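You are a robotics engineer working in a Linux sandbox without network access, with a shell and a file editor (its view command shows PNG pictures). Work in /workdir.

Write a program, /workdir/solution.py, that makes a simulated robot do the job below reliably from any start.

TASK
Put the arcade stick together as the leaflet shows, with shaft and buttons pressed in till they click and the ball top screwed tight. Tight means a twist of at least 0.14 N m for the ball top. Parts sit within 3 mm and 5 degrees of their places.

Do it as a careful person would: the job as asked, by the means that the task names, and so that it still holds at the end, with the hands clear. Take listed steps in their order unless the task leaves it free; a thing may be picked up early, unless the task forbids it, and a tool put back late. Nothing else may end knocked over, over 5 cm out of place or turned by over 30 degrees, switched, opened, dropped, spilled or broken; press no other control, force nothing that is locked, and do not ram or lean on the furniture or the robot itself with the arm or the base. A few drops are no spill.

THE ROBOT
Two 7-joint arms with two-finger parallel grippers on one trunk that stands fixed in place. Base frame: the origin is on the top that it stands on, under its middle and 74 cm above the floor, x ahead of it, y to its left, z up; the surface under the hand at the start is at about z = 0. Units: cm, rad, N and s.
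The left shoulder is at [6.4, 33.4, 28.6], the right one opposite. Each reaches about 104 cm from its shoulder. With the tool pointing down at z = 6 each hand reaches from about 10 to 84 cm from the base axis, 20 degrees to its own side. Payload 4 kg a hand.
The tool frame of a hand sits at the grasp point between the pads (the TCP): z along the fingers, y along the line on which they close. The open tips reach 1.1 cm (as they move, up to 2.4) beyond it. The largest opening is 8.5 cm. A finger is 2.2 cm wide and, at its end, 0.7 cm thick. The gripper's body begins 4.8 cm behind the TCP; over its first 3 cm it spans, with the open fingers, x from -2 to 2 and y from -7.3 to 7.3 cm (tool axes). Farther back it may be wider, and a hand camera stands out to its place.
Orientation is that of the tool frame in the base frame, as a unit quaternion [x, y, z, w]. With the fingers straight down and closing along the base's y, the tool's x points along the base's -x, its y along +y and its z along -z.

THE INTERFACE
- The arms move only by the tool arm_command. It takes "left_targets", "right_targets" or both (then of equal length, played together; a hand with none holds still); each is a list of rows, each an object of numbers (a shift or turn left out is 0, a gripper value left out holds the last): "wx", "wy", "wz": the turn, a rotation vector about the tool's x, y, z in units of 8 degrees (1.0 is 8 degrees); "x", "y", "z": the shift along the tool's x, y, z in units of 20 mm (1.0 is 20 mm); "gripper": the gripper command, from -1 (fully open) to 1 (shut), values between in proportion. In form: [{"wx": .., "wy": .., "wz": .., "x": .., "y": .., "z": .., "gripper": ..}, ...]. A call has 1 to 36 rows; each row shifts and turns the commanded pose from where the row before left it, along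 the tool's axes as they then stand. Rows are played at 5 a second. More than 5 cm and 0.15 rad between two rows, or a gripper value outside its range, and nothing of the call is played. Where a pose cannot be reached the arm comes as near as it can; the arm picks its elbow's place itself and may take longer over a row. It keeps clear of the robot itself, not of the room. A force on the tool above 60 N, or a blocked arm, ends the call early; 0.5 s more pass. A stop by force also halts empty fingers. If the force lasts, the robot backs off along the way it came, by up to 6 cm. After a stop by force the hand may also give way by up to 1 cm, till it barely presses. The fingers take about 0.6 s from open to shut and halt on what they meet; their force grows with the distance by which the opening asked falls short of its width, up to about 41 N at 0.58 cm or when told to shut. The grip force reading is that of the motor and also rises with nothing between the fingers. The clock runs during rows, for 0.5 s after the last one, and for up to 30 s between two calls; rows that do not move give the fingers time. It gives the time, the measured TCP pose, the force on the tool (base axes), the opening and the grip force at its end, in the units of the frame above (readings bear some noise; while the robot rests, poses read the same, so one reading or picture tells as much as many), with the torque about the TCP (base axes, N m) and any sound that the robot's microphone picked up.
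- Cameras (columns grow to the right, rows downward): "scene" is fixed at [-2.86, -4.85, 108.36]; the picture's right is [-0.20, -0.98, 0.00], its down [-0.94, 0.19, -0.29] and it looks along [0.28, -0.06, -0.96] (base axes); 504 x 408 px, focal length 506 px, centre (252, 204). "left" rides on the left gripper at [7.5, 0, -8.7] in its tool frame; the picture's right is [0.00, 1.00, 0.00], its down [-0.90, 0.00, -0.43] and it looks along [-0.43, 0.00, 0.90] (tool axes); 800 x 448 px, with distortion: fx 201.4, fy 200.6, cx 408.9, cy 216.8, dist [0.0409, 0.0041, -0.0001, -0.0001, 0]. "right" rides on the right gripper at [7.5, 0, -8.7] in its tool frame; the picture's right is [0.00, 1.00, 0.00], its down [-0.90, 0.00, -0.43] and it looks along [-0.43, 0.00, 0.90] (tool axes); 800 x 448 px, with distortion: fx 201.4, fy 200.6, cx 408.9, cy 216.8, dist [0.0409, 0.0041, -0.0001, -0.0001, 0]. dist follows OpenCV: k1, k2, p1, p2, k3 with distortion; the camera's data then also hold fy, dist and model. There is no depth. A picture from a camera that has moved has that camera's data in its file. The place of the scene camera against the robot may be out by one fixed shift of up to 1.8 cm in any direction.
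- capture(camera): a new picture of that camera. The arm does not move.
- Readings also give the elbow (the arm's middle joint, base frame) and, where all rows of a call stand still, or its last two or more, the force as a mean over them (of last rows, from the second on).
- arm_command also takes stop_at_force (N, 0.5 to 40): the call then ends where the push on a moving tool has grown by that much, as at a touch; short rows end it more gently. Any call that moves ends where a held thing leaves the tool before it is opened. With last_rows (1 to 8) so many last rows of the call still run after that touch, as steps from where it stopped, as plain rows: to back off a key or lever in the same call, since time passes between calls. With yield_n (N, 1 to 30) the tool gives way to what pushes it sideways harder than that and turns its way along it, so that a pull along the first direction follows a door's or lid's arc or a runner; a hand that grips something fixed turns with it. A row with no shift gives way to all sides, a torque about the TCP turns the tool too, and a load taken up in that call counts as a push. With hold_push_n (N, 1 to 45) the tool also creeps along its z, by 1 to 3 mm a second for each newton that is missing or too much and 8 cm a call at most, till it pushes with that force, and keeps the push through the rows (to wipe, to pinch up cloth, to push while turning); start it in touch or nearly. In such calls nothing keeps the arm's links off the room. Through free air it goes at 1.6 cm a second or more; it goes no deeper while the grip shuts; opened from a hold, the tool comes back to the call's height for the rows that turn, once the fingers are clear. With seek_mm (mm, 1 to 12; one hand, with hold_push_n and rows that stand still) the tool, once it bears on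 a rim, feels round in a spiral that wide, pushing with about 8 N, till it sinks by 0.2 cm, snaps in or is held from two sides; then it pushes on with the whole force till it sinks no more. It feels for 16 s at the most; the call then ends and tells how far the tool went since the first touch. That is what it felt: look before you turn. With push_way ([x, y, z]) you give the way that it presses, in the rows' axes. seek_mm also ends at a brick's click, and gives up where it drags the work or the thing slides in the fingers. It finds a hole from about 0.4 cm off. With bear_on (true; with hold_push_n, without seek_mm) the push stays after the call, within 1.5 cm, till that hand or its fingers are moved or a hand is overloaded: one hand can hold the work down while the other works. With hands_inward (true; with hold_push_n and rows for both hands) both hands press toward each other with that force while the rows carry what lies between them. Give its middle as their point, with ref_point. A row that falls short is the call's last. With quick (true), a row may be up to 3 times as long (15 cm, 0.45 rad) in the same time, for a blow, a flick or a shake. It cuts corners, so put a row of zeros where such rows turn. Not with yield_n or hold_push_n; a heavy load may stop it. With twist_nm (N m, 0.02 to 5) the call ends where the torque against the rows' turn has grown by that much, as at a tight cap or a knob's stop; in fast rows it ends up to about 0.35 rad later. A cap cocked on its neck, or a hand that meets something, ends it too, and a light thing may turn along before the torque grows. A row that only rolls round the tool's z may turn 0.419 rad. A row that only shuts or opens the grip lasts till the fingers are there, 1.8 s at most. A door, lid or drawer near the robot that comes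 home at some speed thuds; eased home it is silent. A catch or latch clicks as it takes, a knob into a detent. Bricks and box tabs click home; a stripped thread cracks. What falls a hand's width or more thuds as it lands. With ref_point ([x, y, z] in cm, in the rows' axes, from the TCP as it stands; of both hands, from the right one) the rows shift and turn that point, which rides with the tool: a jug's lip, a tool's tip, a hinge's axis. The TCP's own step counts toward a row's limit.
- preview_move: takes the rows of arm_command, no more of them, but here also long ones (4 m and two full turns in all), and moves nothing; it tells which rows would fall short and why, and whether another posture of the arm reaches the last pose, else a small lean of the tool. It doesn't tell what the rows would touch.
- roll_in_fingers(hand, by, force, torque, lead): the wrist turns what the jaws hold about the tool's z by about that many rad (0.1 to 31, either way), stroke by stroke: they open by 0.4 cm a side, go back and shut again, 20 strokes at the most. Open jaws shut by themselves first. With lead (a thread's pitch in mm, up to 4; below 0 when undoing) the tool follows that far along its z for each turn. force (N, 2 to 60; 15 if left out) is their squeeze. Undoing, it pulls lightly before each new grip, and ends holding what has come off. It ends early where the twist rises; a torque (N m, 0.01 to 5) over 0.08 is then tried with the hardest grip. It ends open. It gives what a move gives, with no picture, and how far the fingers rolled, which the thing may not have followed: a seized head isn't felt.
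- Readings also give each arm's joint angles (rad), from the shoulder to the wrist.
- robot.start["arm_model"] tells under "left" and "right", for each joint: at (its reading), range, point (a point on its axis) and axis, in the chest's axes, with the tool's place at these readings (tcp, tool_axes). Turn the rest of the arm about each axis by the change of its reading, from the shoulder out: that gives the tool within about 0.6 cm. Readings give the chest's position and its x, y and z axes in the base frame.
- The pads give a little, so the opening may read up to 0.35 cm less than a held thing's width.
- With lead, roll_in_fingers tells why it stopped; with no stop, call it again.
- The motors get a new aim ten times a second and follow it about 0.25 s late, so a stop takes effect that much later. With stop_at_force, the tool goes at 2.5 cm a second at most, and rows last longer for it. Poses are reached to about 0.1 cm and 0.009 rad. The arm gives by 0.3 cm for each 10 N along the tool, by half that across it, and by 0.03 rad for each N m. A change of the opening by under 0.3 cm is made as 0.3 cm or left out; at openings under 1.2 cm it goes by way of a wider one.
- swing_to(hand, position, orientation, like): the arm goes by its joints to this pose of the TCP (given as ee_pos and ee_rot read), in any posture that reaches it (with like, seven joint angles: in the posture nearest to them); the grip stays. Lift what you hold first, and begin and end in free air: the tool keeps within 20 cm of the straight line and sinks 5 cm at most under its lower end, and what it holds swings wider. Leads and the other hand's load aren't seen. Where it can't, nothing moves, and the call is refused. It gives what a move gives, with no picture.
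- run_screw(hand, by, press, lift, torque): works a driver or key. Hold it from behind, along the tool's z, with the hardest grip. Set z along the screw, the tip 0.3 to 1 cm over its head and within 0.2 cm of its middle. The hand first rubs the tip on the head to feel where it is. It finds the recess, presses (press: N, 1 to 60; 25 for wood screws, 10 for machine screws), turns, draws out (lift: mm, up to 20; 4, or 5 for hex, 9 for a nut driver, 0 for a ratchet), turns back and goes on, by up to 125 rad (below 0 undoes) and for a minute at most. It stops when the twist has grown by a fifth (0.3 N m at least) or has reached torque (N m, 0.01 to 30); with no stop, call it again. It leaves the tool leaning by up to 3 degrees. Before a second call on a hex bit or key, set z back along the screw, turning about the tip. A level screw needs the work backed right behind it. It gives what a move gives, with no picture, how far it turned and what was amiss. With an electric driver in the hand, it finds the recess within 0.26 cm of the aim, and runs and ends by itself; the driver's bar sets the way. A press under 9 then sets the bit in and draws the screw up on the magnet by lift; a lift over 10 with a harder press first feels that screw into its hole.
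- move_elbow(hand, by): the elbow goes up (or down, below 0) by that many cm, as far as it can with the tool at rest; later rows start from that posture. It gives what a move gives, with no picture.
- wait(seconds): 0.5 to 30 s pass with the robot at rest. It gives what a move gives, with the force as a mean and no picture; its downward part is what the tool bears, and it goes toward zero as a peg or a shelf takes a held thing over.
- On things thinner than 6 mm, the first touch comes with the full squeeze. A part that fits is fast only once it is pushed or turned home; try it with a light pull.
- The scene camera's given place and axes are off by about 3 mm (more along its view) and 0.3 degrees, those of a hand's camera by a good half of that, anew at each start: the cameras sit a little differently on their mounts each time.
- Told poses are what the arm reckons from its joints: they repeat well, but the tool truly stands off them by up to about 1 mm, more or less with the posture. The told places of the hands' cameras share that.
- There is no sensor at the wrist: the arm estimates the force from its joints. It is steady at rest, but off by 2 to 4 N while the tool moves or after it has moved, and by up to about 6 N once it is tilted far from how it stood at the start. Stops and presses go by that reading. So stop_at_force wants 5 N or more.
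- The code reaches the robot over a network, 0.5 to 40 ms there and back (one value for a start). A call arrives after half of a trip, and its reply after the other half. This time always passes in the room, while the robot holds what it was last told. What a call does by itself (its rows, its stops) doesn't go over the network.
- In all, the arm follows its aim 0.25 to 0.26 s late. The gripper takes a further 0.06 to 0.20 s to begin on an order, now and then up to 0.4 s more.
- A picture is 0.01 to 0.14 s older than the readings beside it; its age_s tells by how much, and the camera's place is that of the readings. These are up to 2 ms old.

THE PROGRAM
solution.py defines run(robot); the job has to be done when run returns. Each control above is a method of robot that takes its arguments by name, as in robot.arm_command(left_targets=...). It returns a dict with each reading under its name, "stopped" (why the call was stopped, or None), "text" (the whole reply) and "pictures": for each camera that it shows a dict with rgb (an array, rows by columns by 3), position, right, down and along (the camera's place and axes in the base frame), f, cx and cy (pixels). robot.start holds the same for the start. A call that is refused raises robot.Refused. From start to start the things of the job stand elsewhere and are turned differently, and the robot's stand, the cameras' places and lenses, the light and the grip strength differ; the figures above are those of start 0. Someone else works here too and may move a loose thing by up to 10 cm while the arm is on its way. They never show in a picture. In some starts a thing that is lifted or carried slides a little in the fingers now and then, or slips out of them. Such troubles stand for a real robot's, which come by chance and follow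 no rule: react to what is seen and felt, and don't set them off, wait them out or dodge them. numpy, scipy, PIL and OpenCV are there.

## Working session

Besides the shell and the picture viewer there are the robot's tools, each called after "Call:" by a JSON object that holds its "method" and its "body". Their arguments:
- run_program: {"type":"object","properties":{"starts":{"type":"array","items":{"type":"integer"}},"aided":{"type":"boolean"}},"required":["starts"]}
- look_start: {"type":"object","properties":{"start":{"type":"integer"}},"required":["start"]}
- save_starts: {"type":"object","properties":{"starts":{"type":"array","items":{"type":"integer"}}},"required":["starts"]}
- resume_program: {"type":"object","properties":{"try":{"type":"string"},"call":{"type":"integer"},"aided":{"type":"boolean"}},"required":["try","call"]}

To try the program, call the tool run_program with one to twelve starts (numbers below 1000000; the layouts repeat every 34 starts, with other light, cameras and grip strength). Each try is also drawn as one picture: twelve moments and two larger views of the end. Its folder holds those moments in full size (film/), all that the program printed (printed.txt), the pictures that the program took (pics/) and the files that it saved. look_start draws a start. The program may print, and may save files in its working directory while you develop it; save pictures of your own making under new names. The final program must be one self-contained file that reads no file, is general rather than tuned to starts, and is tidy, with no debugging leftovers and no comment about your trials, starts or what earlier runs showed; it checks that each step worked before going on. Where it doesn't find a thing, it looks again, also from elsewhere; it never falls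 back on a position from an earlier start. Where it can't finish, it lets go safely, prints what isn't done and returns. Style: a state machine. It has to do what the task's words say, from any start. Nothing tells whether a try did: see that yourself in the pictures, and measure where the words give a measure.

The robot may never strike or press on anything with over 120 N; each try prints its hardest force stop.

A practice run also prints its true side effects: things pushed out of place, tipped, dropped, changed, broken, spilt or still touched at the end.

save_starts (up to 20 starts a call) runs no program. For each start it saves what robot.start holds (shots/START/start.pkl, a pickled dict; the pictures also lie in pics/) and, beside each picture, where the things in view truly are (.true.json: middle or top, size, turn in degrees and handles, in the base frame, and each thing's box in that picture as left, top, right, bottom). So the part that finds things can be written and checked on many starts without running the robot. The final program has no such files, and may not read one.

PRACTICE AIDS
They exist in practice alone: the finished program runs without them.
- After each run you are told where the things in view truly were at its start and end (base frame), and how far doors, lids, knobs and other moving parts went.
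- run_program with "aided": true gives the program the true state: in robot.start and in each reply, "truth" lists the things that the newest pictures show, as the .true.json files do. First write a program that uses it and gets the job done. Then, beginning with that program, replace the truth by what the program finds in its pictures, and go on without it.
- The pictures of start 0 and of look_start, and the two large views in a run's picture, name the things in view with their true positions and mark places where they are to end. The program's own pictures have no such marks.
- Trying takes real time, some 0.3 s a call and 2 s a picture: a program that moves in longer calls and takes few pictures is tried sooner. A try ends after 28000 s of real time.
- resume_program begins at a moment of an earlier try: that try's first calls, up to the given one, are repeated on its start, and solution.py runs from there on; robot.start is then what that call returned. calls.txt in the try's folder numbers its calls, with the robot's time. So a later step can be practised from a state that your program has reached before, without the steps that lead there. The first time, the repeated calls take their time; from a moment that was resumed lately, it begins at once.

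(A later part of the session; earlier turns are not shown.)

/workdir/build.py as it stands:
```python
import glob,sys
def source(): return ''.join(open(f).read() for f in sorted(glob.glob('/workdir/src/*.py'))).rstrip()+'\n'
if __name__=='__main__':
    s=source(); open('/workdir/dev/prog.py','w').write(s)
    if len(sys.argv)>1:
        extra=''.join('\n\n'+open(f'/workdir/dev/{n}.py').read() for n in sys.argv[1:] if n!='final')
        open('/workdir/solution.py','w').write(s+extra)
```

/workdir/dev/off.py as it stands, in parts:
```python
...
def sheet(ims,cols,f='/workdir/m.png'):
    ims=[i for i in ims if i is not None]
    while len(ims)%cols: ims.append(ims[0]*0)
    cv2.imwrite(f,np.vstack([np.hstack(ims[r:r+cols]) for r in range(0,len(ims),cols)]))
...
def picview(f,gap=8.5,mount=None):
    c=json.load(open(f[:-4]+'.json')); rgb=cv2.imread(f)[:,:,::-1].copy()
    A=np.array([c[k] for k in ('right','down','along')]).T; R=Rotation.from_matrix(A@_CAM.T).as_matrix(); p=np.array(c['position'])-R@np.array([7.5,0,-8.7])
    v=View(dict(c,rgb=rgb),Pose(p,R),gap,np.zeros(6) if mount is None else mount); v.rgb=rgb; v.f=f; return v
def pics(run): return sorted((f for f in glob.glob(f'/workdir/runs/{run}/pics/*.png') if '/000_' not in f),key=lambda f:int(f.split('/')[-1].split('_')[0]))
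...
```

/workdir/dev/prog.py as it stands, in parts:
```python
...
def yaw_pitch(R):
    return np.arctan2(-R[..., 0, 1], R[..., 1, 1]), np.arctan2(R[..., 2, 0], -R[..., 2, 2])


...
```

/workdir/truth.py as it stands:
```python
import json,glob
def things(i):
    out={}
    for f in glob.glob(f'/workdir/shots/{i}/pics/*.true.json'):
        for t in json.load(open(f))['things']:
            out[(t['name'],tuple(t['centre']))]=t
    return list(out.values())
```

View /workdir/m.png

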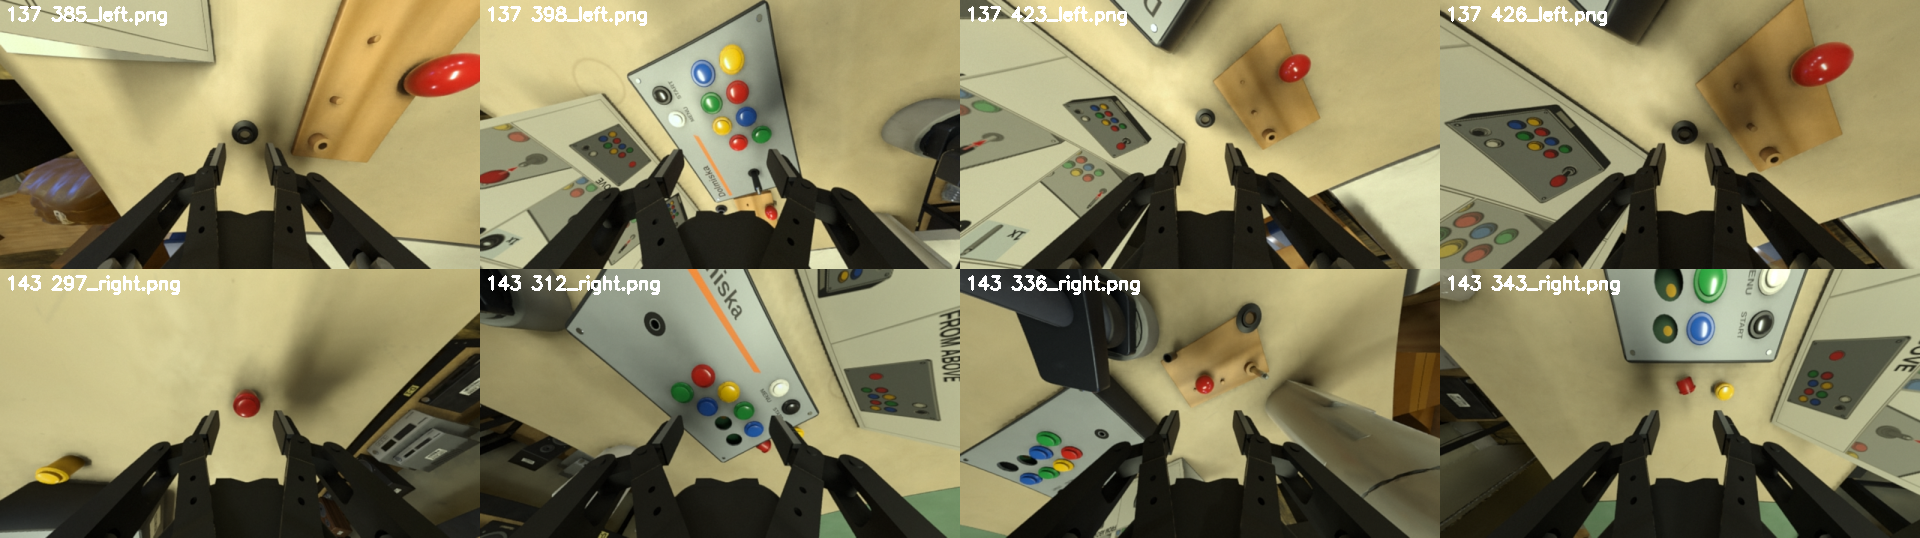

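Call:
{"method": "run_program", "body": {"starts": [148,149,150,151,152,153,154,155,156,157,158,159], "aided": false}}

```text
start 148: the program ran to its end; ended at 753 s after 426 calls; force stops 0; side effects: none; picture: runs/033_start148/film.png
truly, at the start (base frame, cm): shaft sleeve middle [25.2, 17.0, 1.9], turned -133.0 degrees; dust collar middle [41.4, 20.0, 1.6], turned -58.0 degrees; large arcade button middle [36.7, -40.2, 1.4], turned -161.0 degrees; large arcade button middle [48.8, -50.6, 1.4], turned -52.0 degrees; large arcade button middle [47.1, -40.8, 1.4], turned -150.0 degrees; large arcade button middle [28.2, -39.4, 1.4], turned 116.0 degrees; large arcade button middle [29.5, -32.9, 1.4], turned -18.0 degrees; large arcade button middle [36.0, -55.7, 1.4], turned 109.0 degrees; large arcade button middle [16.1, -48.4, 1.4], turned -148.0 degrees; large arcade button middle [35.5, -29.6, 1.4], turned 107.0 degrees; small arcade button middle [47.2, 2.8, 1.4], turned -123.0 degrees; small arcade button middle [20.4, 18.7, 1.4], turned -170.0 degrees; lever shaft middle [51.4, 26.6, 4.5], turned 69.0 degrees; ball top middle [31.7, 19.8, 1.7], turned -126.0 degrees; leaflet middle [62.4, -14.5, 13.3], turned -91.0 degrees; arcade stick case middle [33.5, -8.6, 2.9], turned -90.0 degrees
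truly, at the end (base frame, cm): shaft sleeve middle [32.3, 0.6, 7.7], turned -146.0 degrees; dust collar middle [32.3, 0.5, 6.4], turned -90.0 degrees; large arcade button middle [32.7, -7.4, 5.2], turned -100.0 degrees; large arcade button middle [29.2, -19.7, 5.2], turned -7.0 degrees; large arcade button middle [34.1, -15.6, 5.2], turned -104.0 degrees; large arcade button middle [33.4, -19.7, 5.2], turned 162.0 degrees; large arcade button middle [28.5, -7.4, 5.2], turned -50.0 degrees; large arcade button middle [29.9, -11.5, 5.2], turned 166.0 degrees; large arcade button middle [29.9, -15.6, 5.2], turned -122.0 degrees; large arcade button middle [34.1, -11.5, 5.2], turned 132.0 degrees; small arcade button middle [40.3, -15.4, 5.2], turned -95.0 degrees; small arcade button middle [40.3, -19.4, 5.2], turned 117.0 degrees; ball top middle [32.3, 0.6, 11.4], turned 102.0 degrees; peg board middle [46.7, 22.6, 1.3], turned -111.0 degrees; leaflet middle [62.4, -14.5, 13.3], turned -91.0 degrees
The arcade stick is put together.

start 149: the program ran to its end; ended at 1033 s after 716 calls; force stops 0; side effects: none; picture: runs/033_start149/film.png
truly, at the start (base frame, cm): shaft sleeve middle [46.2, 3.5, 1.9], turned 18.0 degrees; dust collar middle [15.2, 17.8, 0.6], turned -173.0 degrees; large arcade button middle [10.4, -19.4, 1.4], turned -129.0 degrees; large arcade button middle [48.1, -24.7, 1.4], turned 90.0 degrees; large arcade button middle [40.4, -26.0, 1.4], turned -38.0 degrees; large arcade button middle [29.9, -25.7, 1.4], turned 104.0 degrees; large arcade button middle [48.0, -2.2, 1.4], turned -162.0 degrees; large arcade button middle [54.2, -30.5, 1.4], turned -144.0 degrees; large arcade button middle [38.2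, -40.5, 1.4], turned -73.0 degrees; large arcade button middle [30.1, -35.4, 1.4], turned -14.0 degrees; small arcade button middle [16.6, 0.2, 1.4], turned -61.0 degrees; small arcade button middle [49.5, 29.3, 1.4], turned 136.0 degrees; lever shaft middle [38.0, 30.9, 4.5], turned 78.0 degrees; ball top middle [27.9, 38.7, 1.6], turned -148.0 degrees; leaflet middle [62.4, -3.5, 13.3], turned -90.0 degrees; arcade stick case middle [33.5, -3.6, 2.9], turned -90.0 degrees
truly, at the end (base frame, cm): shaft sleeve middle [32.3, 5.6, 7.7], turned 8.0 degrees; dust collar middle [32.3, 5.7, 6.4], turned 152.0 degrees; large arcade button middle [29.9, -10.6, 5.2], turned -99.0 degrees; large arcade button middle [34.1, -6.5, 5.2], turned -146.0 degrees; large arcade button middle [28.5, -2.4, 5.2], turned -65.0 degrees; large arcade button middle [33.4, -14.7, 5.2], turned 119.0 degrees; large arcade button middle [34.1, -10.6, 5.2], turned 122.0 degrees; large arcade button middle [29.9, -6.5, 5.2], turned -94.0 degrees; large arcade button middle [32.7, -2.4, 5.2], turned -19.0 degrees; large arcade button middle [29.2, -14.7, 5.2], turned -89.0 degrees; small arcade button middle [40.3, -10.4, 5.2], turned -100.0 degrees; small arcade button middle [40.3, -14.4, 5.2], turned 131.0 degrees; lever shaft middle [32.3, 5.6, 7.1], turned 34.0 degrees; ball top middle [12.6, 4.8, 1.7], turned 81.0 degrees; peg board middle [33.8, 26.2, 1.3], turned -102.0 degrees
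Stopping: too many tries to carry
Not done: red ball top

start 150: the program ran to its end; ended at 742 s after 415 calls; force stops 0; side effects: none; picture: runs/033_start150/film.png
truly, at the start (base frame, cm): shaft sleeve middle [29.6, 12.4, 2.9], turned 159.0 degrees; dust collar middle [29.0, 23.6, 1.6], turned -13.0 degrees; large arcade button middle [33.0, -35.2, 1.4], turned 114.0 degrees; large arcade button middle [40.1, -46.8, 1.4], turned -45.0 degrees; large arcade button middle [25.7, -44.2, 1.4], turned -55.0 degrees; large arcade button middle [50.1, -46.6, 1.4], turned 143.0 degrees; large arcade button middle [44.8, -35.0, 1.4], turned 132.0 degrees; large arcade button middle [14.1, -25.5, 1.4], turned -17.0 degrees; large arcade button middle [22.1, -53.5, 1.4], turned 122.0 degrees; small arcade button middle [15.4, -2.9, 1.4], turned -38.0 degrees; small arcade button middle [23.9, 5.3, 1.4], turned 148.0 degrees; lever shaft middle [37.3, 22.0, 4.5], turned 90.0 degrees; ball top middle [49.0, 12.9, 1.7], turned 150.0 degrees; leaflet middle [60.6, -13.5, 13.3], turned -93.0 degrees; arcade stick case middle [33.5, -13.6, 2.9], turned -90.0 degrees; peg board middle [34.3, 16.5, 1.3], turned -90.0 degrees
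truly, at the end (base frame, cm): dust collar middle [32.3, -4.5, 6.4], turned -74.0 degrees; large arcade button middle [29.9, -20.6, 5.2], turned 147.0 degrees; large arcade button middle [34.1, -16.5, 5.2], turned 57.0 degrees; large arcade button middle [28.5, -12.4, 5.2], turned -42.0 degrees; large arcade button middle [33.4, -24.7, 5.2], turned 177.0 degrees; large arcade button middle [34.1, -20.6, 5.2], turned 165.0 degrees; large arcade button middle [29.9, -16.5, 5.2], turned -164.0 degrees; large arcade button middle [32.7, -12.4, 5.2], turned -58.0 degrees; large arcade button middle [29.2, -24.7, 5.2], turned -151.0 degrees; small arcade button middle [40.3, -20.4, 5.2], turned -26.0 degrees; small arcade button middle [40.3, -24.4, 5.2], turned 105.0 degrees; ball top middle [32.3, -4.4, 11.4], turned 2.0 degrees; leaflet middle [60.6, -13.5, 13.3], turned -93.0 degrees; peg board middle [34.2, 16.5, 1.3], turned -90.0 degrees; arcade stick case middle [33.5, -13.6, 2.9], turned -90.0 degrees
The arcade stick is put together.

start 151: the program ran to its end; ended at 781 s after 447 calls; force stops 0; side effects: none; picture: runs/033_start151/film.png
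truly, at the start (base frame, cm): shaft sleeve middle [20.9, 14.7, 1.9], turned -125.0 degrees; dust collar middle [50.9, 35.0, 0.6], turned -81.0 degrees; large arcade button middle [38.1, -14.1, 1.4], turned 58.0 degrees; large arcade button middle [13.6, -1.1, 1.4], turned 172.0 degrees; large arcade button middle [43.4, -35.9, 1.4], turned 100.0 degrees; large arcade button middle [33.0, -37.6, 1.4], turned 109.0 degrees; large arcade button middle [58.6, -28.8, 1.4], turned -59.0 degrees; large arcade button middle [45.7, -14.9, 1.4], turned 155.0 degrees; large arcade button middle [53.3, -22.8, 1.4], turned 83.0 degrees; large arcade button middle [11.9, -24.3, 1.4], turned 81.0 degrees; small arcade button middle [27.9, 33.0, 1.4], turned 144.0 degrees; small arcade button middle [47.3, 18.2, 1.4], turned 80.0 degrees; lever shaft middle [41.5, 40.9, 4.5], turned 90.0 degrees; ball top middle [16.8, 39.9, 1.7], turned 111.0 degrees; arcade stick case middle [33.5, 6.4, 2.9], turned -90.0 degrees; leaflet middle [62.4, 6.1, 13.3], turned -92.0 degrees
truly, at the end (base frame, cm): shaft sleeve middle [32.3, 15.6, 7.7], turned -140.0 degrees; dust collar middle [32.2, 15.5, 6.4], turned -110.0 degrees; large arcade button middle [29.9, -0.6, 5.2], turned 59.0 degrees; large arcade button middle [34.1, 3.5, 5.2], turned 86.0 degrees; large arcade button middle [34.1, -0.6, 5.2], turned 145.0 degrees; large arcade button middle [29.9, 3.5, 5.2], turned -176.0 degrees; large arcade button middle [28.5, 7.6, 5.2], turned -74.0 degrees; large arcade button middle [33.4, -4.7, 5.2], turned 172.0 degrees; large arcade button middle [32.7, 7.6, 5.2], turned 131.0 degrees; large arcade button middle [29.2, -4.7, 5.2], turned 81.0 degrees; small arcade button middle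 [40.3, -0.4, 5.2], turned 93.0 degrees; small arcade button middle [40.3, -4.4, 5.2], turned 23.0 degrees; ball top middle [32.3, 15.6, 11.4], turned -46.0 degrees; peg board middle [38.5, 35.4, 1.3], turned -90.0 degrees
The arcade stick is put together.

start 152: the program ran to its end; ended at 763 s after 412 calls; force stops 0; side effects: none; picture: runs/033_start152/film.png
truly, at the start (base frame, cm): shaft sleeve middle [29.3, 14.3, 1.9], turned 128.0 degrees; dust collar middle [49.4, 23.6, 0.6], turned 96.0 degrees; large arcade button middle [33.1, -36.7, 1.4], turned 69.0 degrees; large arcade button middle [25.6, -44.3, 1.4], turned 107.0 degrees; large arcade button middle [51.5, -39.8, 1.4], turned -91.0 degrees; large arcade button middle [7.0, -19.5, 1.4], turned 179.0 degrees; large arcade button middle [17.8, -22.1, 1.4], turned -1.0 degrees; large arcade button middle [15.2, -57.3, 1.4], turned -162.0 degrees; large arcade button middle [29.8, -55.6, 1.4], turned -93.0 degrees; large arcade button middle [52.0, -54.7, 1.4], turned 42.0 degrees; small arcade button middle [38.5, 30.1, 1.4], turned 8.0 degrees; small arcade button middle [20.0, 8.7, 1.4], turned 165.0 degrees; lever shaft middle [40.8, 19.4, 4.5], turned 94.0 degrees; ball top middle [19.1, 15.4, 1.7], turned 100.0 degrees; leaflet middle [56.7, -5.7, 13.3], turned -89.0 degrees; arcade stick case middle [33.5, -13.6, 2.9], turned -90.0 degrees
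truly, at the end (base frame, cm): shaft sleeve middle [32.3, -4.4, 7.7], turned 98.0 degrees; dust collar middle [32.3, -4.5, 6.4], turned 52.0 degrees; large arcade button middle [29.9, -20.6, 5.2], turned 100.0 degrees; large arcade button middle [34.1, -16.5, 5.2], turned -168.0 degrees; large arcade button middle [34.1, -20.6, 5.2], turned -47.0 degrees; large arcade button middle [33.4, -24.7, 5.2], turned -63.0 degrees; large arcade button middle [28.5, -12.4, 5.2], turned -34.0 degrees; large arcade button middle [29.9, -16.5, 5.2], turned -146.0 degrees; large arcade button middle [32.7, -12.4, 5.2], turned -20.0 degrees; large arcade button middle [29.2, -24.7, 5.2], turned 86.0 degrees; small arcade button middle [40.3, -20.4, 5.2], turned -32.0 degrees; small arcade button middle [40.3, -24.4, 5.2], turned 93.0 degrees; lever shaft middle [32.3, -4.4, 7.1], turned -47.0 degrees; ball top middle [32.3, -4.4, 11.4], turned -99.0 degrees; peg board middle [38.2, 13.7, 1.3], turned -86.0 degrees; arcade stick case middle [33.5, -13.6, 2.9], turned -90.0 degrees
The arcade stick is put together.

start 153: the program ran to its end; ended at 819 s after 443 calls; force stops 0; side effects: none; picture: runs/033_start153/film.png
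truly, at the start (base frame, cm): shaft sleeve middle [38.9, -18.3, 1.9], turned 53.0 degrees; dust collar middle [15.4, 9.3, 1.4], turned -130.0 degrees; large arcade button middle [35.7, -34.6, 1.4], turned -110.0 degrees; large arcade button middle [30.7, -44.7, 1.4], turned -111.0 degrees; large arcade button middle [38.6, -58.7, 1.4], turned 177.0 degrees; large arcade button middle [-0.9, -42.5, 1.4], turned 71.0 degrees; large arcade button middle [23.7, -35.5, 1.4], turned 51.0 degrees; large arcade button middle [14.0, -37.7, 1.4], turned -179.0 degrees; large arcade button middle [6.7, -21.9, 1.4], turned -54.0 degrees; large arcade button middle [41.9, -51.3, 1.4], turned -30.0 degrees; small arcade button middle [32.2, 8.2, 1.4], turned 145.0 degrees; small arcade button middle [11.7, 23.5, 1.4], turned 54.0 degrees; lever shaft middle [23.8, 20.9, 4.5], turned 93.0 degrees; ball top middle [35.0, 14.9, 1.7], turned -171.0 degrees; leaflet middle [51.8, -19.8, 13.3], turned -91.0 degrees; arcade stick case middle [23.5, -13.6, 2.9], turned -90.0 degrees
truly, at the end (base frame, cm): shaft sleeve middle [22.3, -4.4, 7.7], turned 44.0 degrees; dust collar middle [22.4, -4.5, 6.4], turned -170.0 degrees; large arcade button middle [19.9, -20.6, 5.2], turned -12.0 degrees; large arcade button middle [24.1, -16.5, 5.2], turned -20.0 degrees; large arcade button middle [18.5, -12.4, 5.2], turned -151.0 degrees; large arcade button middle [19.9, -16.5, 5.2], turned -169.0 degrees; large arcade button middle [24.1, -20.6, 5.2], turned 174.0 degrees; large arcade button middle [23.4, -24.7, 5.2], turned -109.0 degrees; large arcade button middle [22.7, -12.4, 5.2], turned -116.0 degrees; large arcade button middle [19.2, -24.7, 5.2], turned 34.0 degrees; small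 arcade button middle [30.3, -20.4, 5.2], turned 131.0 degrees; small arcade button middle [30.3, -24.4, 5.2], turned 74.0 degrees; lever shaft middle [22.3, -4.4, 7.1], turned -11.0 degrees; ball top middle [22.3, -4.4, 11.4], turned 56.0 degrees; leaflet middle [51.8, -19.8, 13.3], turned -91.0 degrees
The arcade stick is put together.

start 154: the program ran to its end; ended at 706 s after 382 calls; force stops 0; side effects: none; picture: runs/033_start154/film.png
truly, at the start (base frame, cm): shaft sleeve middle [29.3, 6.4, 1.9], turned 114.0 degrees; dust collar middle [29.1, 28.8, 0.6], turned 71.0 degrees; large arcade button middle [32.8, -48.8, 1.4], turned -139.0 degrees; large arcade button middle [32.5, -36.2, 1.4], turned 67.0 degrees; large arcade button middle [47.2, -51.7, 1.4], turned -121.0 degrees; large arcade button middle [18.0, -20.0, 1.4], turned 128.0 degrees; large arcade button middle [23.0, -41.2, 1.4], turned 52.0 degrees; large arcade button middle [38.6, -34.6, 1.4], turned 164.0 degrees; large arcade button middle [16.0, -10.9, 1.4], turned 147.0 degrees; large arcade button middle [60.0, -41.1, 1.4], turned 122.0 degrees; small arcade button middle [19.4, 18.9, 1.4], turned -48.0 degrees; small arcade button middle [21.5, 8.2, 1.4], turned 113.0 degrees; lever shaft middle [44.9, 20.5, 4.5], turned 88.0 degrees; ball top middle [47.4, -15.6, 1.7], turned -98.0 degrees; leaflet middle [62.4, -13.6, 13.3], turned -90.0 degrees; peg board middle [41.7, 15.1, 1.3], turned -92.0 degrees
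truly, at the end (base frame, cm): shaft sleeve middle [32.3, -4.4, 7.7], turned 113.0 degrees; dust collar middle [32.3, -4.4, 6.4], turned 41.0 degrees; large arcade button middle [32.7, -12.4, 5.2], turned -62.0 degrees; large arcade button middle [34.1, -16.5, 5.2], turned 54.0 degrees; large arcade button middle [28.5, -12.4, 5.2], turned -170.0 degrees; large arcade button middle [29.9, -16.5, 5.2], turned 147.0 degrees; large arcade button middle [34.1, -20.6, 5.2], turned 153.0 degrees; large arcade button middle [33.4, -24.7, 5.2], turned 176.0 degrees; large arcade button middle [29.9, -20.6, 5.2], turned 162.0 degrees; large arcade button middle [29.2, -24.7, 5.2], turned 151.0 degrees; small arcade button middle [40.3, -20.4, 5.2], turned -109.0 degrees; small arcade button middle [40.3, -24.4, 5.2], turned 48.0 degrees; ball top middle [32.3, -4.4, 11.4], turned -102.0 degrees; leaflet middle [62.4, -13.6, 13.3], turned -90.0 degrees; peg board middle [41.7, 15.1, 1.3], turned -92.0 degrees; arcade stick case middle [33.5, -13.6, 2.9], turned -90.0 degrees
The arcade stick is put together.

start 155: the program ran to its end; ended at 701 s after 381 calls; force stops 0; side effects: none; picture: runs/033_start155/film.png
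truly, at the start (base frame, cm): shaft sleeve middle [47.4, -6.6, 1.9], turned -6.0 degrees; dust collar middle [31.1, 31.3, 0.6], turned 126.0 degrees; large arcade button middle [31.2, -40.7, 1.4], turned -80.0 degrees; large arcade button middle [42.0, -41.5, 1.4], turned -180.0 degrees; large arcade button middle [16.8, -56.2, 1.4], turned -72.0 degrees; large arcade button middle [21.0, -38.1, 1.4], turned 17.0 degrees; large arcade button middle [14.9, -22.6, 1.4], turned 146.0 degrees; large arcade button middle [46.1, -59.4, 1.4], turned 64.0 degrees; large arcade button middle [47.2, -35.4, 1.4], turned -172.0 degrees; large arcade button middle [31.4, -52.5, 1.4], turned -166.0 degrees; small arcade button middle [21.9, 4.7, 1.4], turned -94.0 degrees; small arcade button middle [18.5, 19.6, 1.4], turned 123.0 degrees; lever shaft middle [43.4, 20.4, 4.5], turned 95.0 degrees; ball top middle [30.7, 11.1, 1.7], turned 84.0 degrees; leaflet middle [62.5, -11.3, 13.3], turned -92.0 degrees; arcade stick case middle [33.5, -13.6, 2.9], turned -90.0 degrees
truly, at the end (base frame, cm): shaft sleeve middle [32.3, -4.4, 7.7], turned 55.0 degrees; dust collar middle [32.3, -4.4, 6.4], turned 81.0 degrees; large arcade button middle [29.9, -20.6, 5.2], turned -64.0 degrees; large arcade button middle [34.1, -16.5, 5.2], turned -131.0 degrees; large arcade button middle [28.5, -12.4, 5.2], turned -41.0 degrees; large arcade button middle [33.4, -24.7, 5.2], turned 75.0 degrees; large arcade button middle [34.1, -20.6, 5.2], turned 116.0 degrees; large arcade button middle [29.9, -16.5, 5.2], turned -85.0 degrees; large arcade button middle [32.7, -12.4, 5.2], turned -131.0 degrees; large arcade button middle [29.2, -24.7, 5.2], turned -102.0 degrees; small arcade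 button middle [40.3, -20.4, 5.2], turned -138.0 degrees; small arcade button middle [40.3, -24.4, 5.2], turned 63.0 degrees; ball top middle [32.3, -4.4, 11.4], turned -46.0 degrees; leaflet middle [62.5, -11.3, 13.3], turned -92.0 degrees; peg board middle [40.9, 14.7, 1.3], turned -85.0 degrees; arcade stick case middle [33.5, -13.6, 2.9], turned -90.0 degrees
The arcade stick is put together.

start 156: the program ran to its end; ended at 707 s after 395 calls; force stops 0; side effects: none; picture: runs/033_start156/film.png
truly, at the start (base frame, cm): shaft sleeve middle [16.4, 17.7, 1.9], turned 26.0 degrees; dust collar middle [17.1, 36.1, 0.6], turned -101.0 degrees; large arcade button middle [37.3, -35.3, 1.4], turned -71.0 degrees; large arcade button middle [10.9, -22.8, 1.4], turned 53.0 degrees; large arcade button middle [28.1, -15.8, 1.4], turned 119.0 degrees; large arcade button middle [47.4, 4.0, 1.4], turned -69.0 degrees; large arcade button middle [15.9, -3.2, 1.4], turned 125.0 degrees; large arcade button middle [45.2, -14.2, 1.4], turned 14.0 degrees; large arcade button middle [15.4, 6.3, 1.4], turned -55.0 degrees; large arcade button middle [17.7, -14.1, 1.4], turned 6.0 degrees; small arcade button middle [51.0, 34.5, 1.4], turned -31.0 degrees; small arcade button middle [48.6, 20.8, 1.4], turned 123.0 degrees; lever shaft middle [41.0, 40.2, 4.5], turned 87.0 degrees; ball top middle [29.6, 54.4, 1.7], turned 99.0 degrees; peg board middle [37.8, 34.8, 1.3], turned -93.0 degrees; leaflet middle [62.4, 6.4, 13.3], turned -90.0 degrees
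truly, at the end (base frame, cm): shaft sleeve middle [32.3, 15.6, 7.7], turned 13.0 degrees; dust collar middle [32.3, 15.6, 6.4], turned -142.0 degrees; large arcade button middle [29.9, -0.6, 5.2], turned -10.0 degrees; large arcade button middle [29.2, -4.7, 5.2], turned 48.0 degrees; large arcade button middle [34.1, -0.6, 5.2], turned 134.0 degrees; large arcade button middle [29.9, 3.5, 5.2], turned -24.0 degrees; large arcade button middle [28.5, 7.6, 5.2], turned 94.0 degrees; large arcade button middle [33.4, -4.7, 5.2], turned 11.0 degrees; large arcade button middle [32.7, 7.6, 5.2], turned -26.0 degrees; large arcade button middle [34.1, 3.5, 5.2], turned 57.0 degrees; small arcade button middle [40.3, -0.4, 5.2], turned -72.0 degrees; small arcade button middle [40.3, -4.4, 5.2], turned -180.0 degrees; ball top middle [32.3, 15.6, 11.4], turned -61.0 degrees; peg board middle [37.8, 34.8, 1.3], turned -93.0 degrees
The arcade stick is put together.

start 157: the program ran to its end; ended at 701 s after 390 calls; force stops 0; side effects: none; picture: runs/033_start157/film.png
truly, at the start (base frame, cm): shaft sleeve middle [25.7, 36.4, 1.9], turned 97.0 degrees; dust collar middle [55.5, 42.6, 0.6], turned -8.0 degrees; large arcade button middle [43.1, -27.7, 1.4], turned -9.0 degrees; large arcade button middle [34.3, -28.4, 1.4], turned -86.0 degrees; large arcade button middle [41.5, -15.6, 1.4], turned -125.0 degrees; large arcade button middle [21.4, -38.7, 1.4], turned 84.0 degrees; large arcade button middle [39.5, -36.7, 1.4], turned 61.0 degrees; large arcade button middle [47.6, -4.5, 1.4], turned 87.0 degrees; large arcade button middle [19.6, -14.9, 1.4], turned -33.0 degrees; large arcade button middle [21.4, -30.7, 1.4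], turned -146.0 degrees; small arcade button middle [16.6, 14.6, 1.4], turned 4.0 degrees; small arcade button middle [25.8, 44.5, 1.4], turned -25.0 degrees; lever shaft middle [41.0, 38.3, 4.5], turned 76.0 degrees; ball top middle [34.6, 41.7, 2.7], turned -115.0 degrees; arcade stick case middle [33.5, 6.4, 2.9], turned -90.0 degrees; leaflet middle [62.3, 1.9, 13.3], turned -93.0 degrees
truly, at the end (base frame, cm): shaft sleeve middle [32.3, 15.6, 7.7], turned 50.0 degrees; dust collar middle [32.4, 15.6, 6.4], turned -55.0 degrees; large arcade button middle [29.9, -0.6, 5.2], turned 35.0 degrees; large arcade button middle [28.5, 7.6, 5.2], turned -172.0 degrees; large arcade button middle [34.1, -0.6, 5.2], turned 124.0 degrees; large arcade button middle [29.9, 3.5, 5.2], turned -124.0 degrees; large arcade button middle [32.7, 7.6, 5.2], turned -1.0 degrees; large arcade button middle [34.1, 3.5, 5.2], turned -73.0 degrees; small arcade button middle [40.3, -0.4, 5.2], turned -23.0 degrees; small arcade button middle [40.3, -4.4, 5.2], turned -99.0 degrees; ball top middle [32.3, 15.6, 11.4], turned 91.0 degrees; peg board middle [36.7, 33.7, 1.3], turned -104.0 degrees
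The arcade stick is put together.

start 158: the program ran to its end; ended at 844 s after 475 calls; force stops 0; side effects: none; picture: runs/033_start158/film.png
truly, at the start (base frame, cm): shaft sleeve middle [5.5, 22.5, 1.9], turned -2.0 degrees; dust collar middle [37.8, -0.7, 0.6], turned 68.0 degrees; large arcade button middle [12.9, -50.4, 1.4], turned -131.0 degrees; large arcade button middle [28.5, -23.5, 1.4], turned -116.0 degrees; large arcade button middle [19.1, -30.8, 1.4], turned -116.0 degrees; large arcade button middle [32.2, -32.1, 1.4], turned -131.0 degrees; large arcade button middle [25.6, -38.3, 1.4], turned 33.0 degrees; large arcade button middle [-2.6, -24.6, 1.4], turned -42.0 degrees; large arcade button middle [35.5, -22.4, 1.4], turned -113.0 degrees; large arcade button middle [41.8, -31.7, 1.4], turned -81.0 degrees; small arcade button middle [8.6, -3.9, 1.4], turned -15.0 degrees; small arcade button middle [38.9, 18.5, 1.4], turned -173.0 degrees; lever shaft middle [30.8, 31.4, 4.5], turned 99.0 degrees; ball top middle [-0.9, 19.8, 1.7], turned -79.0 degrees; leaflet middle [52.4, -3.6, 13.3], turned -90.0 degrees; arcade stick case middle [23.5, -3.6, 2.9], turned -90.0 degrees
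truly, at the end (base frame, cm): shaft sleeve middle [22.4, 5.6, 7.7], turned 30.0 degrees; dust collar middle [22.4, 5.6, 6.4], turned 85.0 degrees; large arcade button middle [19.9, -10.6, 5.2], turned 4.0 degrees; large arcade button middle [19.2, -14.7, 5.2], turned -122.0 degrees; large arcade button middle [18.5, -2.4, 5.2], turned -131.0 degrees; large arcade button middle [23.4, -14.7, 5.2], turned -89.0 degrees; large arcade button middle [24.1, -10.6, 5.2], turned 91.0 degrees; large arcade button middle [19.9, -6.5, 5.2], turned -74.0 degrees; large arcade button middle [22.7, -2.4, 5.2], turned -69.0 degrees; large arcade button middle [24.1, -6.5, 5.2], turned -48.0 degrees; small arcade button middle [30.3, -10.4, 5.2], turned -55.0 degrees; small arcade button middle [30.3, -14.4, 5.2], turned 126.0 degrees; ball top middle [22.3, 5.6, 11.4], turned -103.0 degrees; peg board middle [28.7, 25.4, 1.3], turned -80.0 degrees
The arcade stick is put together.

start 159: the program ran to its end; ended at 766 s after 420 calls; force stops 0; side effects: none; picture: runs/033_start159/film.png
truly, at the start (base frame, cm): shaft sleeve middle [33.5, 36.0, 0.7], turned 3.0 degrees; dust collar middle [57.7, 28.3, 0.6], turned 32.0 degrees; large arcade button middle [7.8, -21.6, 1.4], turned 165.0 degrees; large arcade button middle [15.4, -15.9, 1.4], turned -123.0 degrees; large arcade button middle [39.5, -42.5, 1.4], turned -91.0 degrees; large arcade button middle [32.2, -23.5, 1.4], turned -56.0 degrees; large arcade button middle [39.0, -26.4, 1.4], turned -107.0 degrees; large arcade button middle [55.9, -31.1, 1.4], turned -131.0 degrees; large arcade button middle [19.0, -44.0, 1.4], turned -82.0 degrees; large arcade button middle [25.0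, -22.7, 1.4], turned 32.0 degrees; small arcade button middle [29.1, 20.7, 1.4], turned -19.0 degrees; small arcade button middle [11.3, 5.2, 1.4], turned 102.0 degrees; lever shaft middle [41.5, 30.9, 4.5], turned 90.0 degrees; ball top middle [23.5, 20.5, 1.7], turned -63.0 degrees; leaflet middle [59.9, -4.1, 13.3], turned -93.0 degrees; peg board middle [38.5, 25.4, 1.3], turned -90.0 degrees
truly, at the end (base frame, cm): shaft sleeve middle [32.3, 5.6, 7.7], turned 157.0 degrees; dust collar middle [32.3, 5.6, 6.4], turned -14.0 degrees; large arcade button middle [32.7, -2.4, 5.2], turned 136.0 degrees; large arcade button middle [34.1, -6.5, 5.2], turned -33.0 degrees; large arcade button middle [28.5, -2.4, 5.2], turned -14.0 degrees; large arcade button middle [33.4, -14.7, 5.2], turned -56.0 degrees; large arcade button middle [34.1, -10.6, 5.2], turned -108.0 degrees; large arcade button middle [29.9, -6.5, 5.2], turned -83.0 degrees; large arcade button middle [29.9, -10.6, 5.2], turned -64.0 degrees; large arcade button middle [29.2, -14.7, 5.2], turned 34.0 degrees; small arcade button middle [40.3, -10.4, 5.2], turned -49.0 degrees; small arcade button middle [40.3, -14.4, 5.2], turned 114.0 degrees; lever shaft middle [32.3, 5.6, 7.1], turned -65.0 degrees; ball top middle [32.3, 5.6, 11.4], turned 98.0 degrees; peg board middle [38.5, 25.4, 1.3], turned -90.0 degrees
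The arcade stick is put together.
```

```bash
cd /workdir && python - <<'E'
d='runs/033_start149'
L=[l.split() for l in open(d+'/calls.txt')]
sh={'arm_command':'a','preview_move':'p','capture':'C','wait':'W','swing_to':'S','roll_in_fingers':'R','move_elbow':'E'}
s=''
for l in L[300:]:
    s+=sh.get(l[-1],l[-1])
    if l[-1]=='capture': s+=f'[{l[0]}:{float(l[1]):.0f}] '
print(s)
E
ls runs/033_start149/pics/*.png | tail -75 | xargs -n1 basename | tr '\n' ' '; cat dev/off.py; grep -n "def find_hole" -A48 solution.py
```

```text
paC[303:389] aaaapaaC[311:399] aaaaaaapaC[321:416] paC[324:418] aaapaC[330:425] aaaaaaC[337:435] papaC[342:444] paC[345:446] aaapaC[351:454] aaaaaaaC[359:481] papaC[364:489] paC[367:494] aaapaaaaapaC[379:516] paC[382:519] aaapaaaapaC[393:540] paC[396:543] aaapaC[402:554] aaaaaaapaC[412:568] aaaaaapaC[421:581] aaaaaapaaaapaEC[436:603] paC[439:609] paC[442:613] paC[445:617] paC[448:620] aaapaC[454:629] aaaaaapaC[463:640] aaaaaapaC[472:653] aaaaaapaaaapaC[486:674] paC[489:680] paC[492:684] paC[495:689] aaapaaaapapaC[508:712] paC[511:719] paC[514:723] paC[517:727] paC[520:732] paC[523:736] aaapaC[529:744] aaaaaaapaC[539:758] aaaaaapaC[548:772] aaaaaapaaaapaC[562:793] paC[565:797] paC[568:801] paC[571:805] paC[574:810] paC[577:817] aaapaaaaapaC[589:840] paC[592:848] paC[595:852] paC[598:855] paC[601:859] aaapaC[607:867] aaaaaapaC[616:880] aaaaaaapaC[626:894] aaaaaapaaaapaC[640:915] paC[643:919] paC[646:923] paC[649:927] paC[652:932] paC[655:937] aaapaaaapaC[666:957] paC[669:962] paC[672:968] paC[675:973] aaapaC[681:982] aaaaaaapaC[691:994] aaaaaapaC[700:1008] aaaaaaaapaaaapaE
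274_right.png 289_left.png 292_left.png 298_left.png 314_right.png 317_right.png 324_right.png 339_left.png 342_left.png 350_left.png 361_left.png 364_left.png 371_left.png 378_left.png 383_right.png 386_right.png 393_right.png 402_right.png 407_left.png 410_left.png 423_left.png 426_left.png 438_left.png 441_left.png 447_left.png 458_left.png 467_left.png 483_left.png 486_left.png 489_left.png 492_left.png 495_left.png 502_left.png 511_left.png 520_left.png 535_left.png 538_left.png 541_left.png 544_left.png 558_right.png 561_right.png 564_right.png 567_right.png 570_right.png 573_right.png 580_right.png 590_right.png 599_right.png 614_right.png 617_right.png 620_right.png 623_right.png 626_right.png 629_right.png 642_right.png 645_right.png 648_right.png 651_right.png 654_right.png 661_right.png 670_right.png 680_right.png 695_right.png 698_right.png 701_right.png 704_right.png 707_right.png 710_right.png 721_right.png 725_right.png 728_right.png 731_right.png 737_right.png 747_right.png 756_right.png import sys,pickle,glob,time,numpy as np,cv2
sys.path[:0]=['/workdir','/workdir/dev']
import build; open('/workdir/dev/prog.py','w').write(build.source())
import prog as P
from prog import *
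import truth as _t
def things(r):
    out={(t['name'],tuple(t['centre'])):t for t in _t.things(r)}
    for f in glob.glob(f'/workdir/runs/014_start{r}/*.pkl'):
        for t in pickle.load(open(f,'rb'))['truth']:
            if not any(k[0]==t['name'] and np.linalg.norm(np.subtract(k[1],t['centre']))<1 for k in out): out[(t['name'],tuple(t['centre']))]=t
    for f in sorted(glob.glob(f'/workdir/runs/*_start*/meta.pkl')):
        if int(f.split('start')[1].split('/')[0])%34!=r or int(f.split('/')[-2][:3]) in SKIP: continue
        for m in pickle.load(open(f,'rb'))[0][:8]:
            for t in (m['truth'] or ()) if m['state']=='SURVEY' and m['fitted']==0 else ():
                if not any(k[0]==t['name'] and np.linalg.norm(np.subtract(k[1],t['centre']))<1 for k in out): out[(t['name'],tuple(t['centre']))]=t
    return list(out.values())
SKIP=()
np.set_printoptions(precision=2,suppress=True,linewidth=170)
def pose_of(st,h): return Pose(np.array(st[h+'_ee_pos'],float),Rotation.from_quat(st[h+'_ee_rot']).as_matrix())
def oldview(f,h=None):
    d=pickle.load(open(f,'rb')); st=d['state']
    if h is None: h='left' if f.split('/')[-1][0] in 'Ll' else 'right'
    v=View(d,pose_of(st,h),st[h+'_finger_gap'],np.zeros(6)); v.truth=d.get('truth'); v.rgb=d['rgb']; return v
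SURV=(1,2,4,7,13,14,17,19,22,23,24,31)
def survey(r): return [oldview(f'/workdir/runs/014_start{r}/{n}.pkl') for n in 'R1 L1 R3 L3 R0 L0 R2 L2'.split()]
def sheet(ims,cols,f='/workdir/m.png'):
    ims=[i for i in ims if i is not None]
    while len(ims)%cols: ims.append(ims[0]*0)
    cv2.imwrite(f,np.vstack([np.hstack(ims[r:r+cols]) for r in range(0,len(ims),cols)]))
def overlay(v,part,half=None,size=440,text=''):
    uv=v.project(part.middle); half=half or max(14,1.25*max(part.shape.radius*1.25,part.shape.height*.55)*v.scale(part.middle)); sc=size/2/half
    M=np.array([[sc,0,size/2-sc*uv[0]],[0,sc,size/2-sc*uv[1]]])
    im=cv2.warpAffine(np.ascontiguousarray(v.rgb[:,:,::-1]),M,(size,size),flags=cv2.INTER_CUBIC)
    if im.mean()<70: im=np.uint8(255*(im/255.)**.6)
    p,t,w=outline(part.shape,part.foot,part.axis,v.eye); px=v.project(p)
    for q,ww,sh in zip(px*sc+M[:,2],w,v.shows(px)): cv2.circle(im,(int(round(q[0])),int(round(q[1]))),1,(0,0,255) if not sh else (255,0,255) if ww==1 else (255,255,0),-1)
    cv2.putText(im,text,(2,12),0,.42,(255,0,255)); return im
SH={s.name:s for s in (LARGE,SMALL,SHAFT,SLEEVE,COLLAR,BALL)}
def unpk(t): return None if t is None else Part(SH.get(t[0],LARGE),*t[1:])
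_metas={}
def metas(run):
    if run not in _metas: _metas[run]=pickle.load(open(f'/workdir/runs/{run}/meta.pkl','rb'))
    return _metas[run][0]
def mview(run,m):
    fs=sorted((f for f in glob.glob(f'/workdir/runs/{run}/pics/*.png') if '/000_' not in f),key=lambda f:int(f.split('/')[-1].split('_')[0])); ms=metas(run); assert len(fs)==len(ms),(len(fs),len(ms))
    f=fs[[x['n'] for x in ms].index(m['n'])]; assert m['hand'] in f
    rgb=cv2.imread(f)[:,:,::-1].copy()
    v=View(dict(m['cam'],rgb=rgb),Pose(*m['tool']),m['gap'],m['mount']); v.rgb=rgb; v.truth=m['truth']; v.m=m; return v
def crop(v,point,half_cm=2.6,size=440,text='',gamma=1):
    uv=v.project(np.asarray(point,float)); half=half_cm*v.scale(np.asarray(point,float)); sc=size/2/half
    M=np.array([[sc,0,size/2-sc*uv[0]],[0,sc,size/2-sc*uv[1]]])
    im=cv2.warpAffine(np.ascontiguousarray(v.rgb[:,:,::-1]),M,(size,size),flags=cv2.INTER_CUBIC)
    if gamma!=1: im=np.uint8(255*(im/255.)**gamma)
    cv2.putText(im,text,(2,12),0,.42,(255,0,255)); return im
import json,os
_CAM=np.array([[0,1,0],[-.9038,0,-.4278],[-.4278,0,.9038]]).T
def picview(f,gap=8.5,mount=None):
    c=json.load(open(f[:-4]+'.json')); rgb=cv2.imread(f)[:,:,::-1].copy()
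    A=np.array([c[k] for k in ('right','down','along')]).T; R=Rotation.from_matrix(A@_CAM.T).as_matrix(); p=np.array(c['position'])-R@np.array([7.5,0,-8.7])
    v=View(dict(c,rgb=rgb),Pose(p,R),gap,np.zeros(6) if mount is None else mount); v.rgb=rgb; v.f=f; return v
def pics(run): return sorted((f for f in glob.glob(f'/workdir/runs/{run}/pics/*.png') if '/000_' not in f),key=lambda f:int(f.split('/')[-1].split('_')[0]))
def first_survey(run,k=0):
    fs=pics(run)[k:k+8]; return [[picview(f) for f in fs if h in f.split('/')[-1]] for h in ('left','right')]
804:def find_hole(views, ball):
805-    """The direction from the ball's centre in which its hole shows as a dark spot, or None."""
806-    k = np.arange(3000)
807-    z, around = 1 - k / 1500, k * np.pi * (3 - np.sqrt(5))
808-    ways = np.c_[np.sqrt(1 - z * z) * np.cos(around), np.sqrt(1 - z * z) * np.sin(around), z]
809-    side = unit(np.cross(ways, (0.3, 0.5, 0.8)))
810-    spokes = circle(1, 12)[:, :1] * side[:, None] + circle(1, 12)[:, 1:2] * np.cross(ways, side)[:, None]
811-    total, count = np.zeros(len(ways)), np.zeros(len(ways))
812-    for view in views:
813-        inner, outer = (view.sample(view.image, view.project(ball.pivot + 1.62 * ways[:, None] + radius * spokes))
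814-                        for radius in (0.1, 0.55))
815-        red_around = np.percentile(np.maximum(outer @ (1, -0.5, 0), 0), 15, axis=1)
816-        facing = ways @ unit(view.eye - ball.pivot) > 0.4
817-        total += facing * (np.log(red_around + 10) - np.log(inner[..., 0] + 10).mean(1))
818-        count += facing
819-    darkness = total / np.maximum(count, 1)
820-    if darkness.max() < 0.2:
821-        return None
822-    return unit(ways[darkness > 0.8 * darkness.max()].mean(0))
823-
824-
825-def hanging(load, gap):
826-    """A held part, slid as far as it must have for the fingers to have shut to this gap."""
827-    tips = (tip_reach(gap) * UP - load.foot) @ load.axis
828-    too_wide = [z for r, z in load.shape.profile if 2 * r > gap + 0.27]
829-    return load.lowered(max(max(too_wide) + 0.1 - tips, 0)) if too_wide and load.axis[2] < -0.8 else load
830-
831-
832-def find_load(view, load, slides, doubtful):
833-    """How a held part sits in the fingers, given how it sat before and how far it may have slid since."""
834-    tool, shape = view.tool, load.shape
835-    before, spread = load.in_base(tool), HELD * (1, 1, 0.02 if shape is BALL else 1, 1, 1, 1)
836-    kept = refine([view], before, tool.R, spread, (5, 3, 2, 1.5))
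837-    if kept.score > 0.42 and not doubtful:
838-        return kept.in_tool(tool)
839-    maps = EdgeMaps(view, before.middle, shape.height / 2 + 3)
840-    shifts = grid(span(-1.0, 1.0, 0.06), [0], slides) @ tool.R.T
841-    finds = []
842-    for angle in span(-0.3, 0.3, 0.15 / shape.grip) if shape is not BALL else [0]:
843-        part = load.turned_to(turn((0, angle, 0)) @ load.axis).in_base(tool)
844-        scores = maps.scores(shape, part.foot + shifts, part.axis, ends=True)
845-        scores -= 0.06 * np.linalg.norm(shifts, axis=1) + 0.3 * abs(angle)
846-        finds.append(replace(part, foot=part.foot + shifts[np.argmax(scores)], score=scores.max()))
847-    return refine([view], best_of(finds), tool.R, spread, (1.5, 1.5)).in_tool(tool)
848-
849-
850-# ----------------------------------------------------------------- the scene
851-
852-
```

View /workdir/runs/033_start149/film.png

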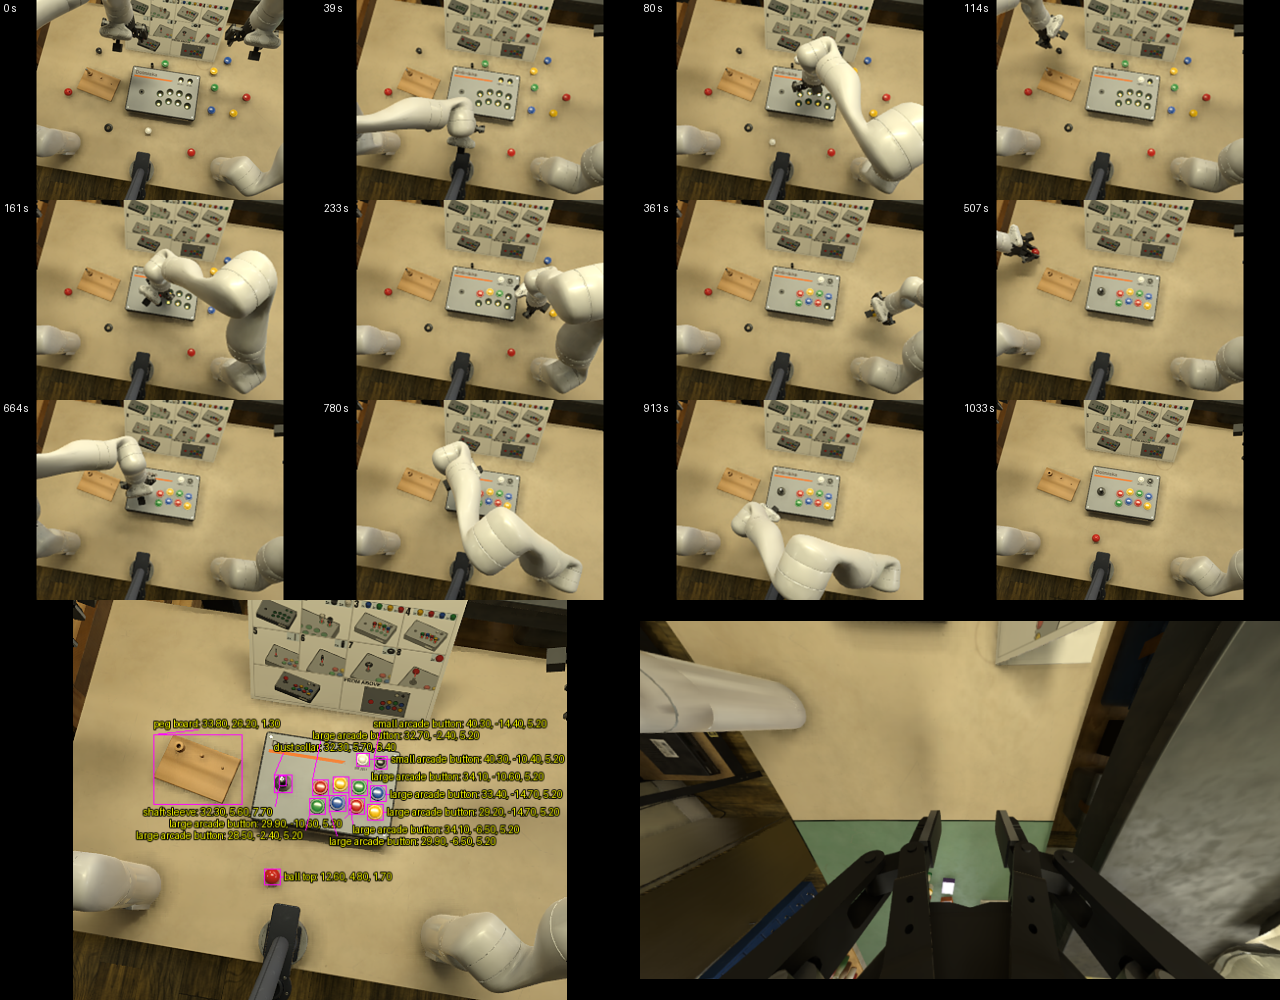

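```bash
cd /workdir/dev && python - <<'E'
from off import *
fs=[f for f in pics('033_start149') if int(f.split('/')[-1].split('_')[0])>=407]
ims=[]
for f in fs:
    v=picview(f)
    im=v.rgb.astype(float); red=((im[...,0]>1.8*im[...,1])&(im[...,0]>1.8*im[...,2])&(im[...,0]>40)).astype(np.uint8)
    red=cv2.morphologyEx(red,cv2.MORPH_CLOSE,np.ones((7,7)))
    n,lab,st,ce=cv2.connectedComponentsWithStats(red)
    k=max(range(1,n),key=lambda k: st[k,4]/(1+np.hypot(*(ce[k]-(409,230)))/60))
    half=max(st[k,2],st[k,3])*0.75; size=200; sc=size/2/half
    M=np.array([[sc,0,size/2-sc*ce[k][0]],[0,sc,size/2-sc*ce[k][1]]])
    t=cv2.warpAffine(np.ascontiguousarray(v.rgb[:,:,::-1]),M,(size,size),flags=cv2.INTER_CUBIC)
    t=np.uint8(255*(t/255.)**.7)
    y,p=yaw_pitch(v.tool.R)
    cv2.putText(t,f.split('/')[-1][:5]+f' y{np.degrees(y):.0f} p{np.degrees(p):.0f} z{v.tool.p[2]:.0f}',(2,12),0,.42,(255,0,0)); ims.append(t)
sheet(ims,9)
E
```

```text
(no output)
```

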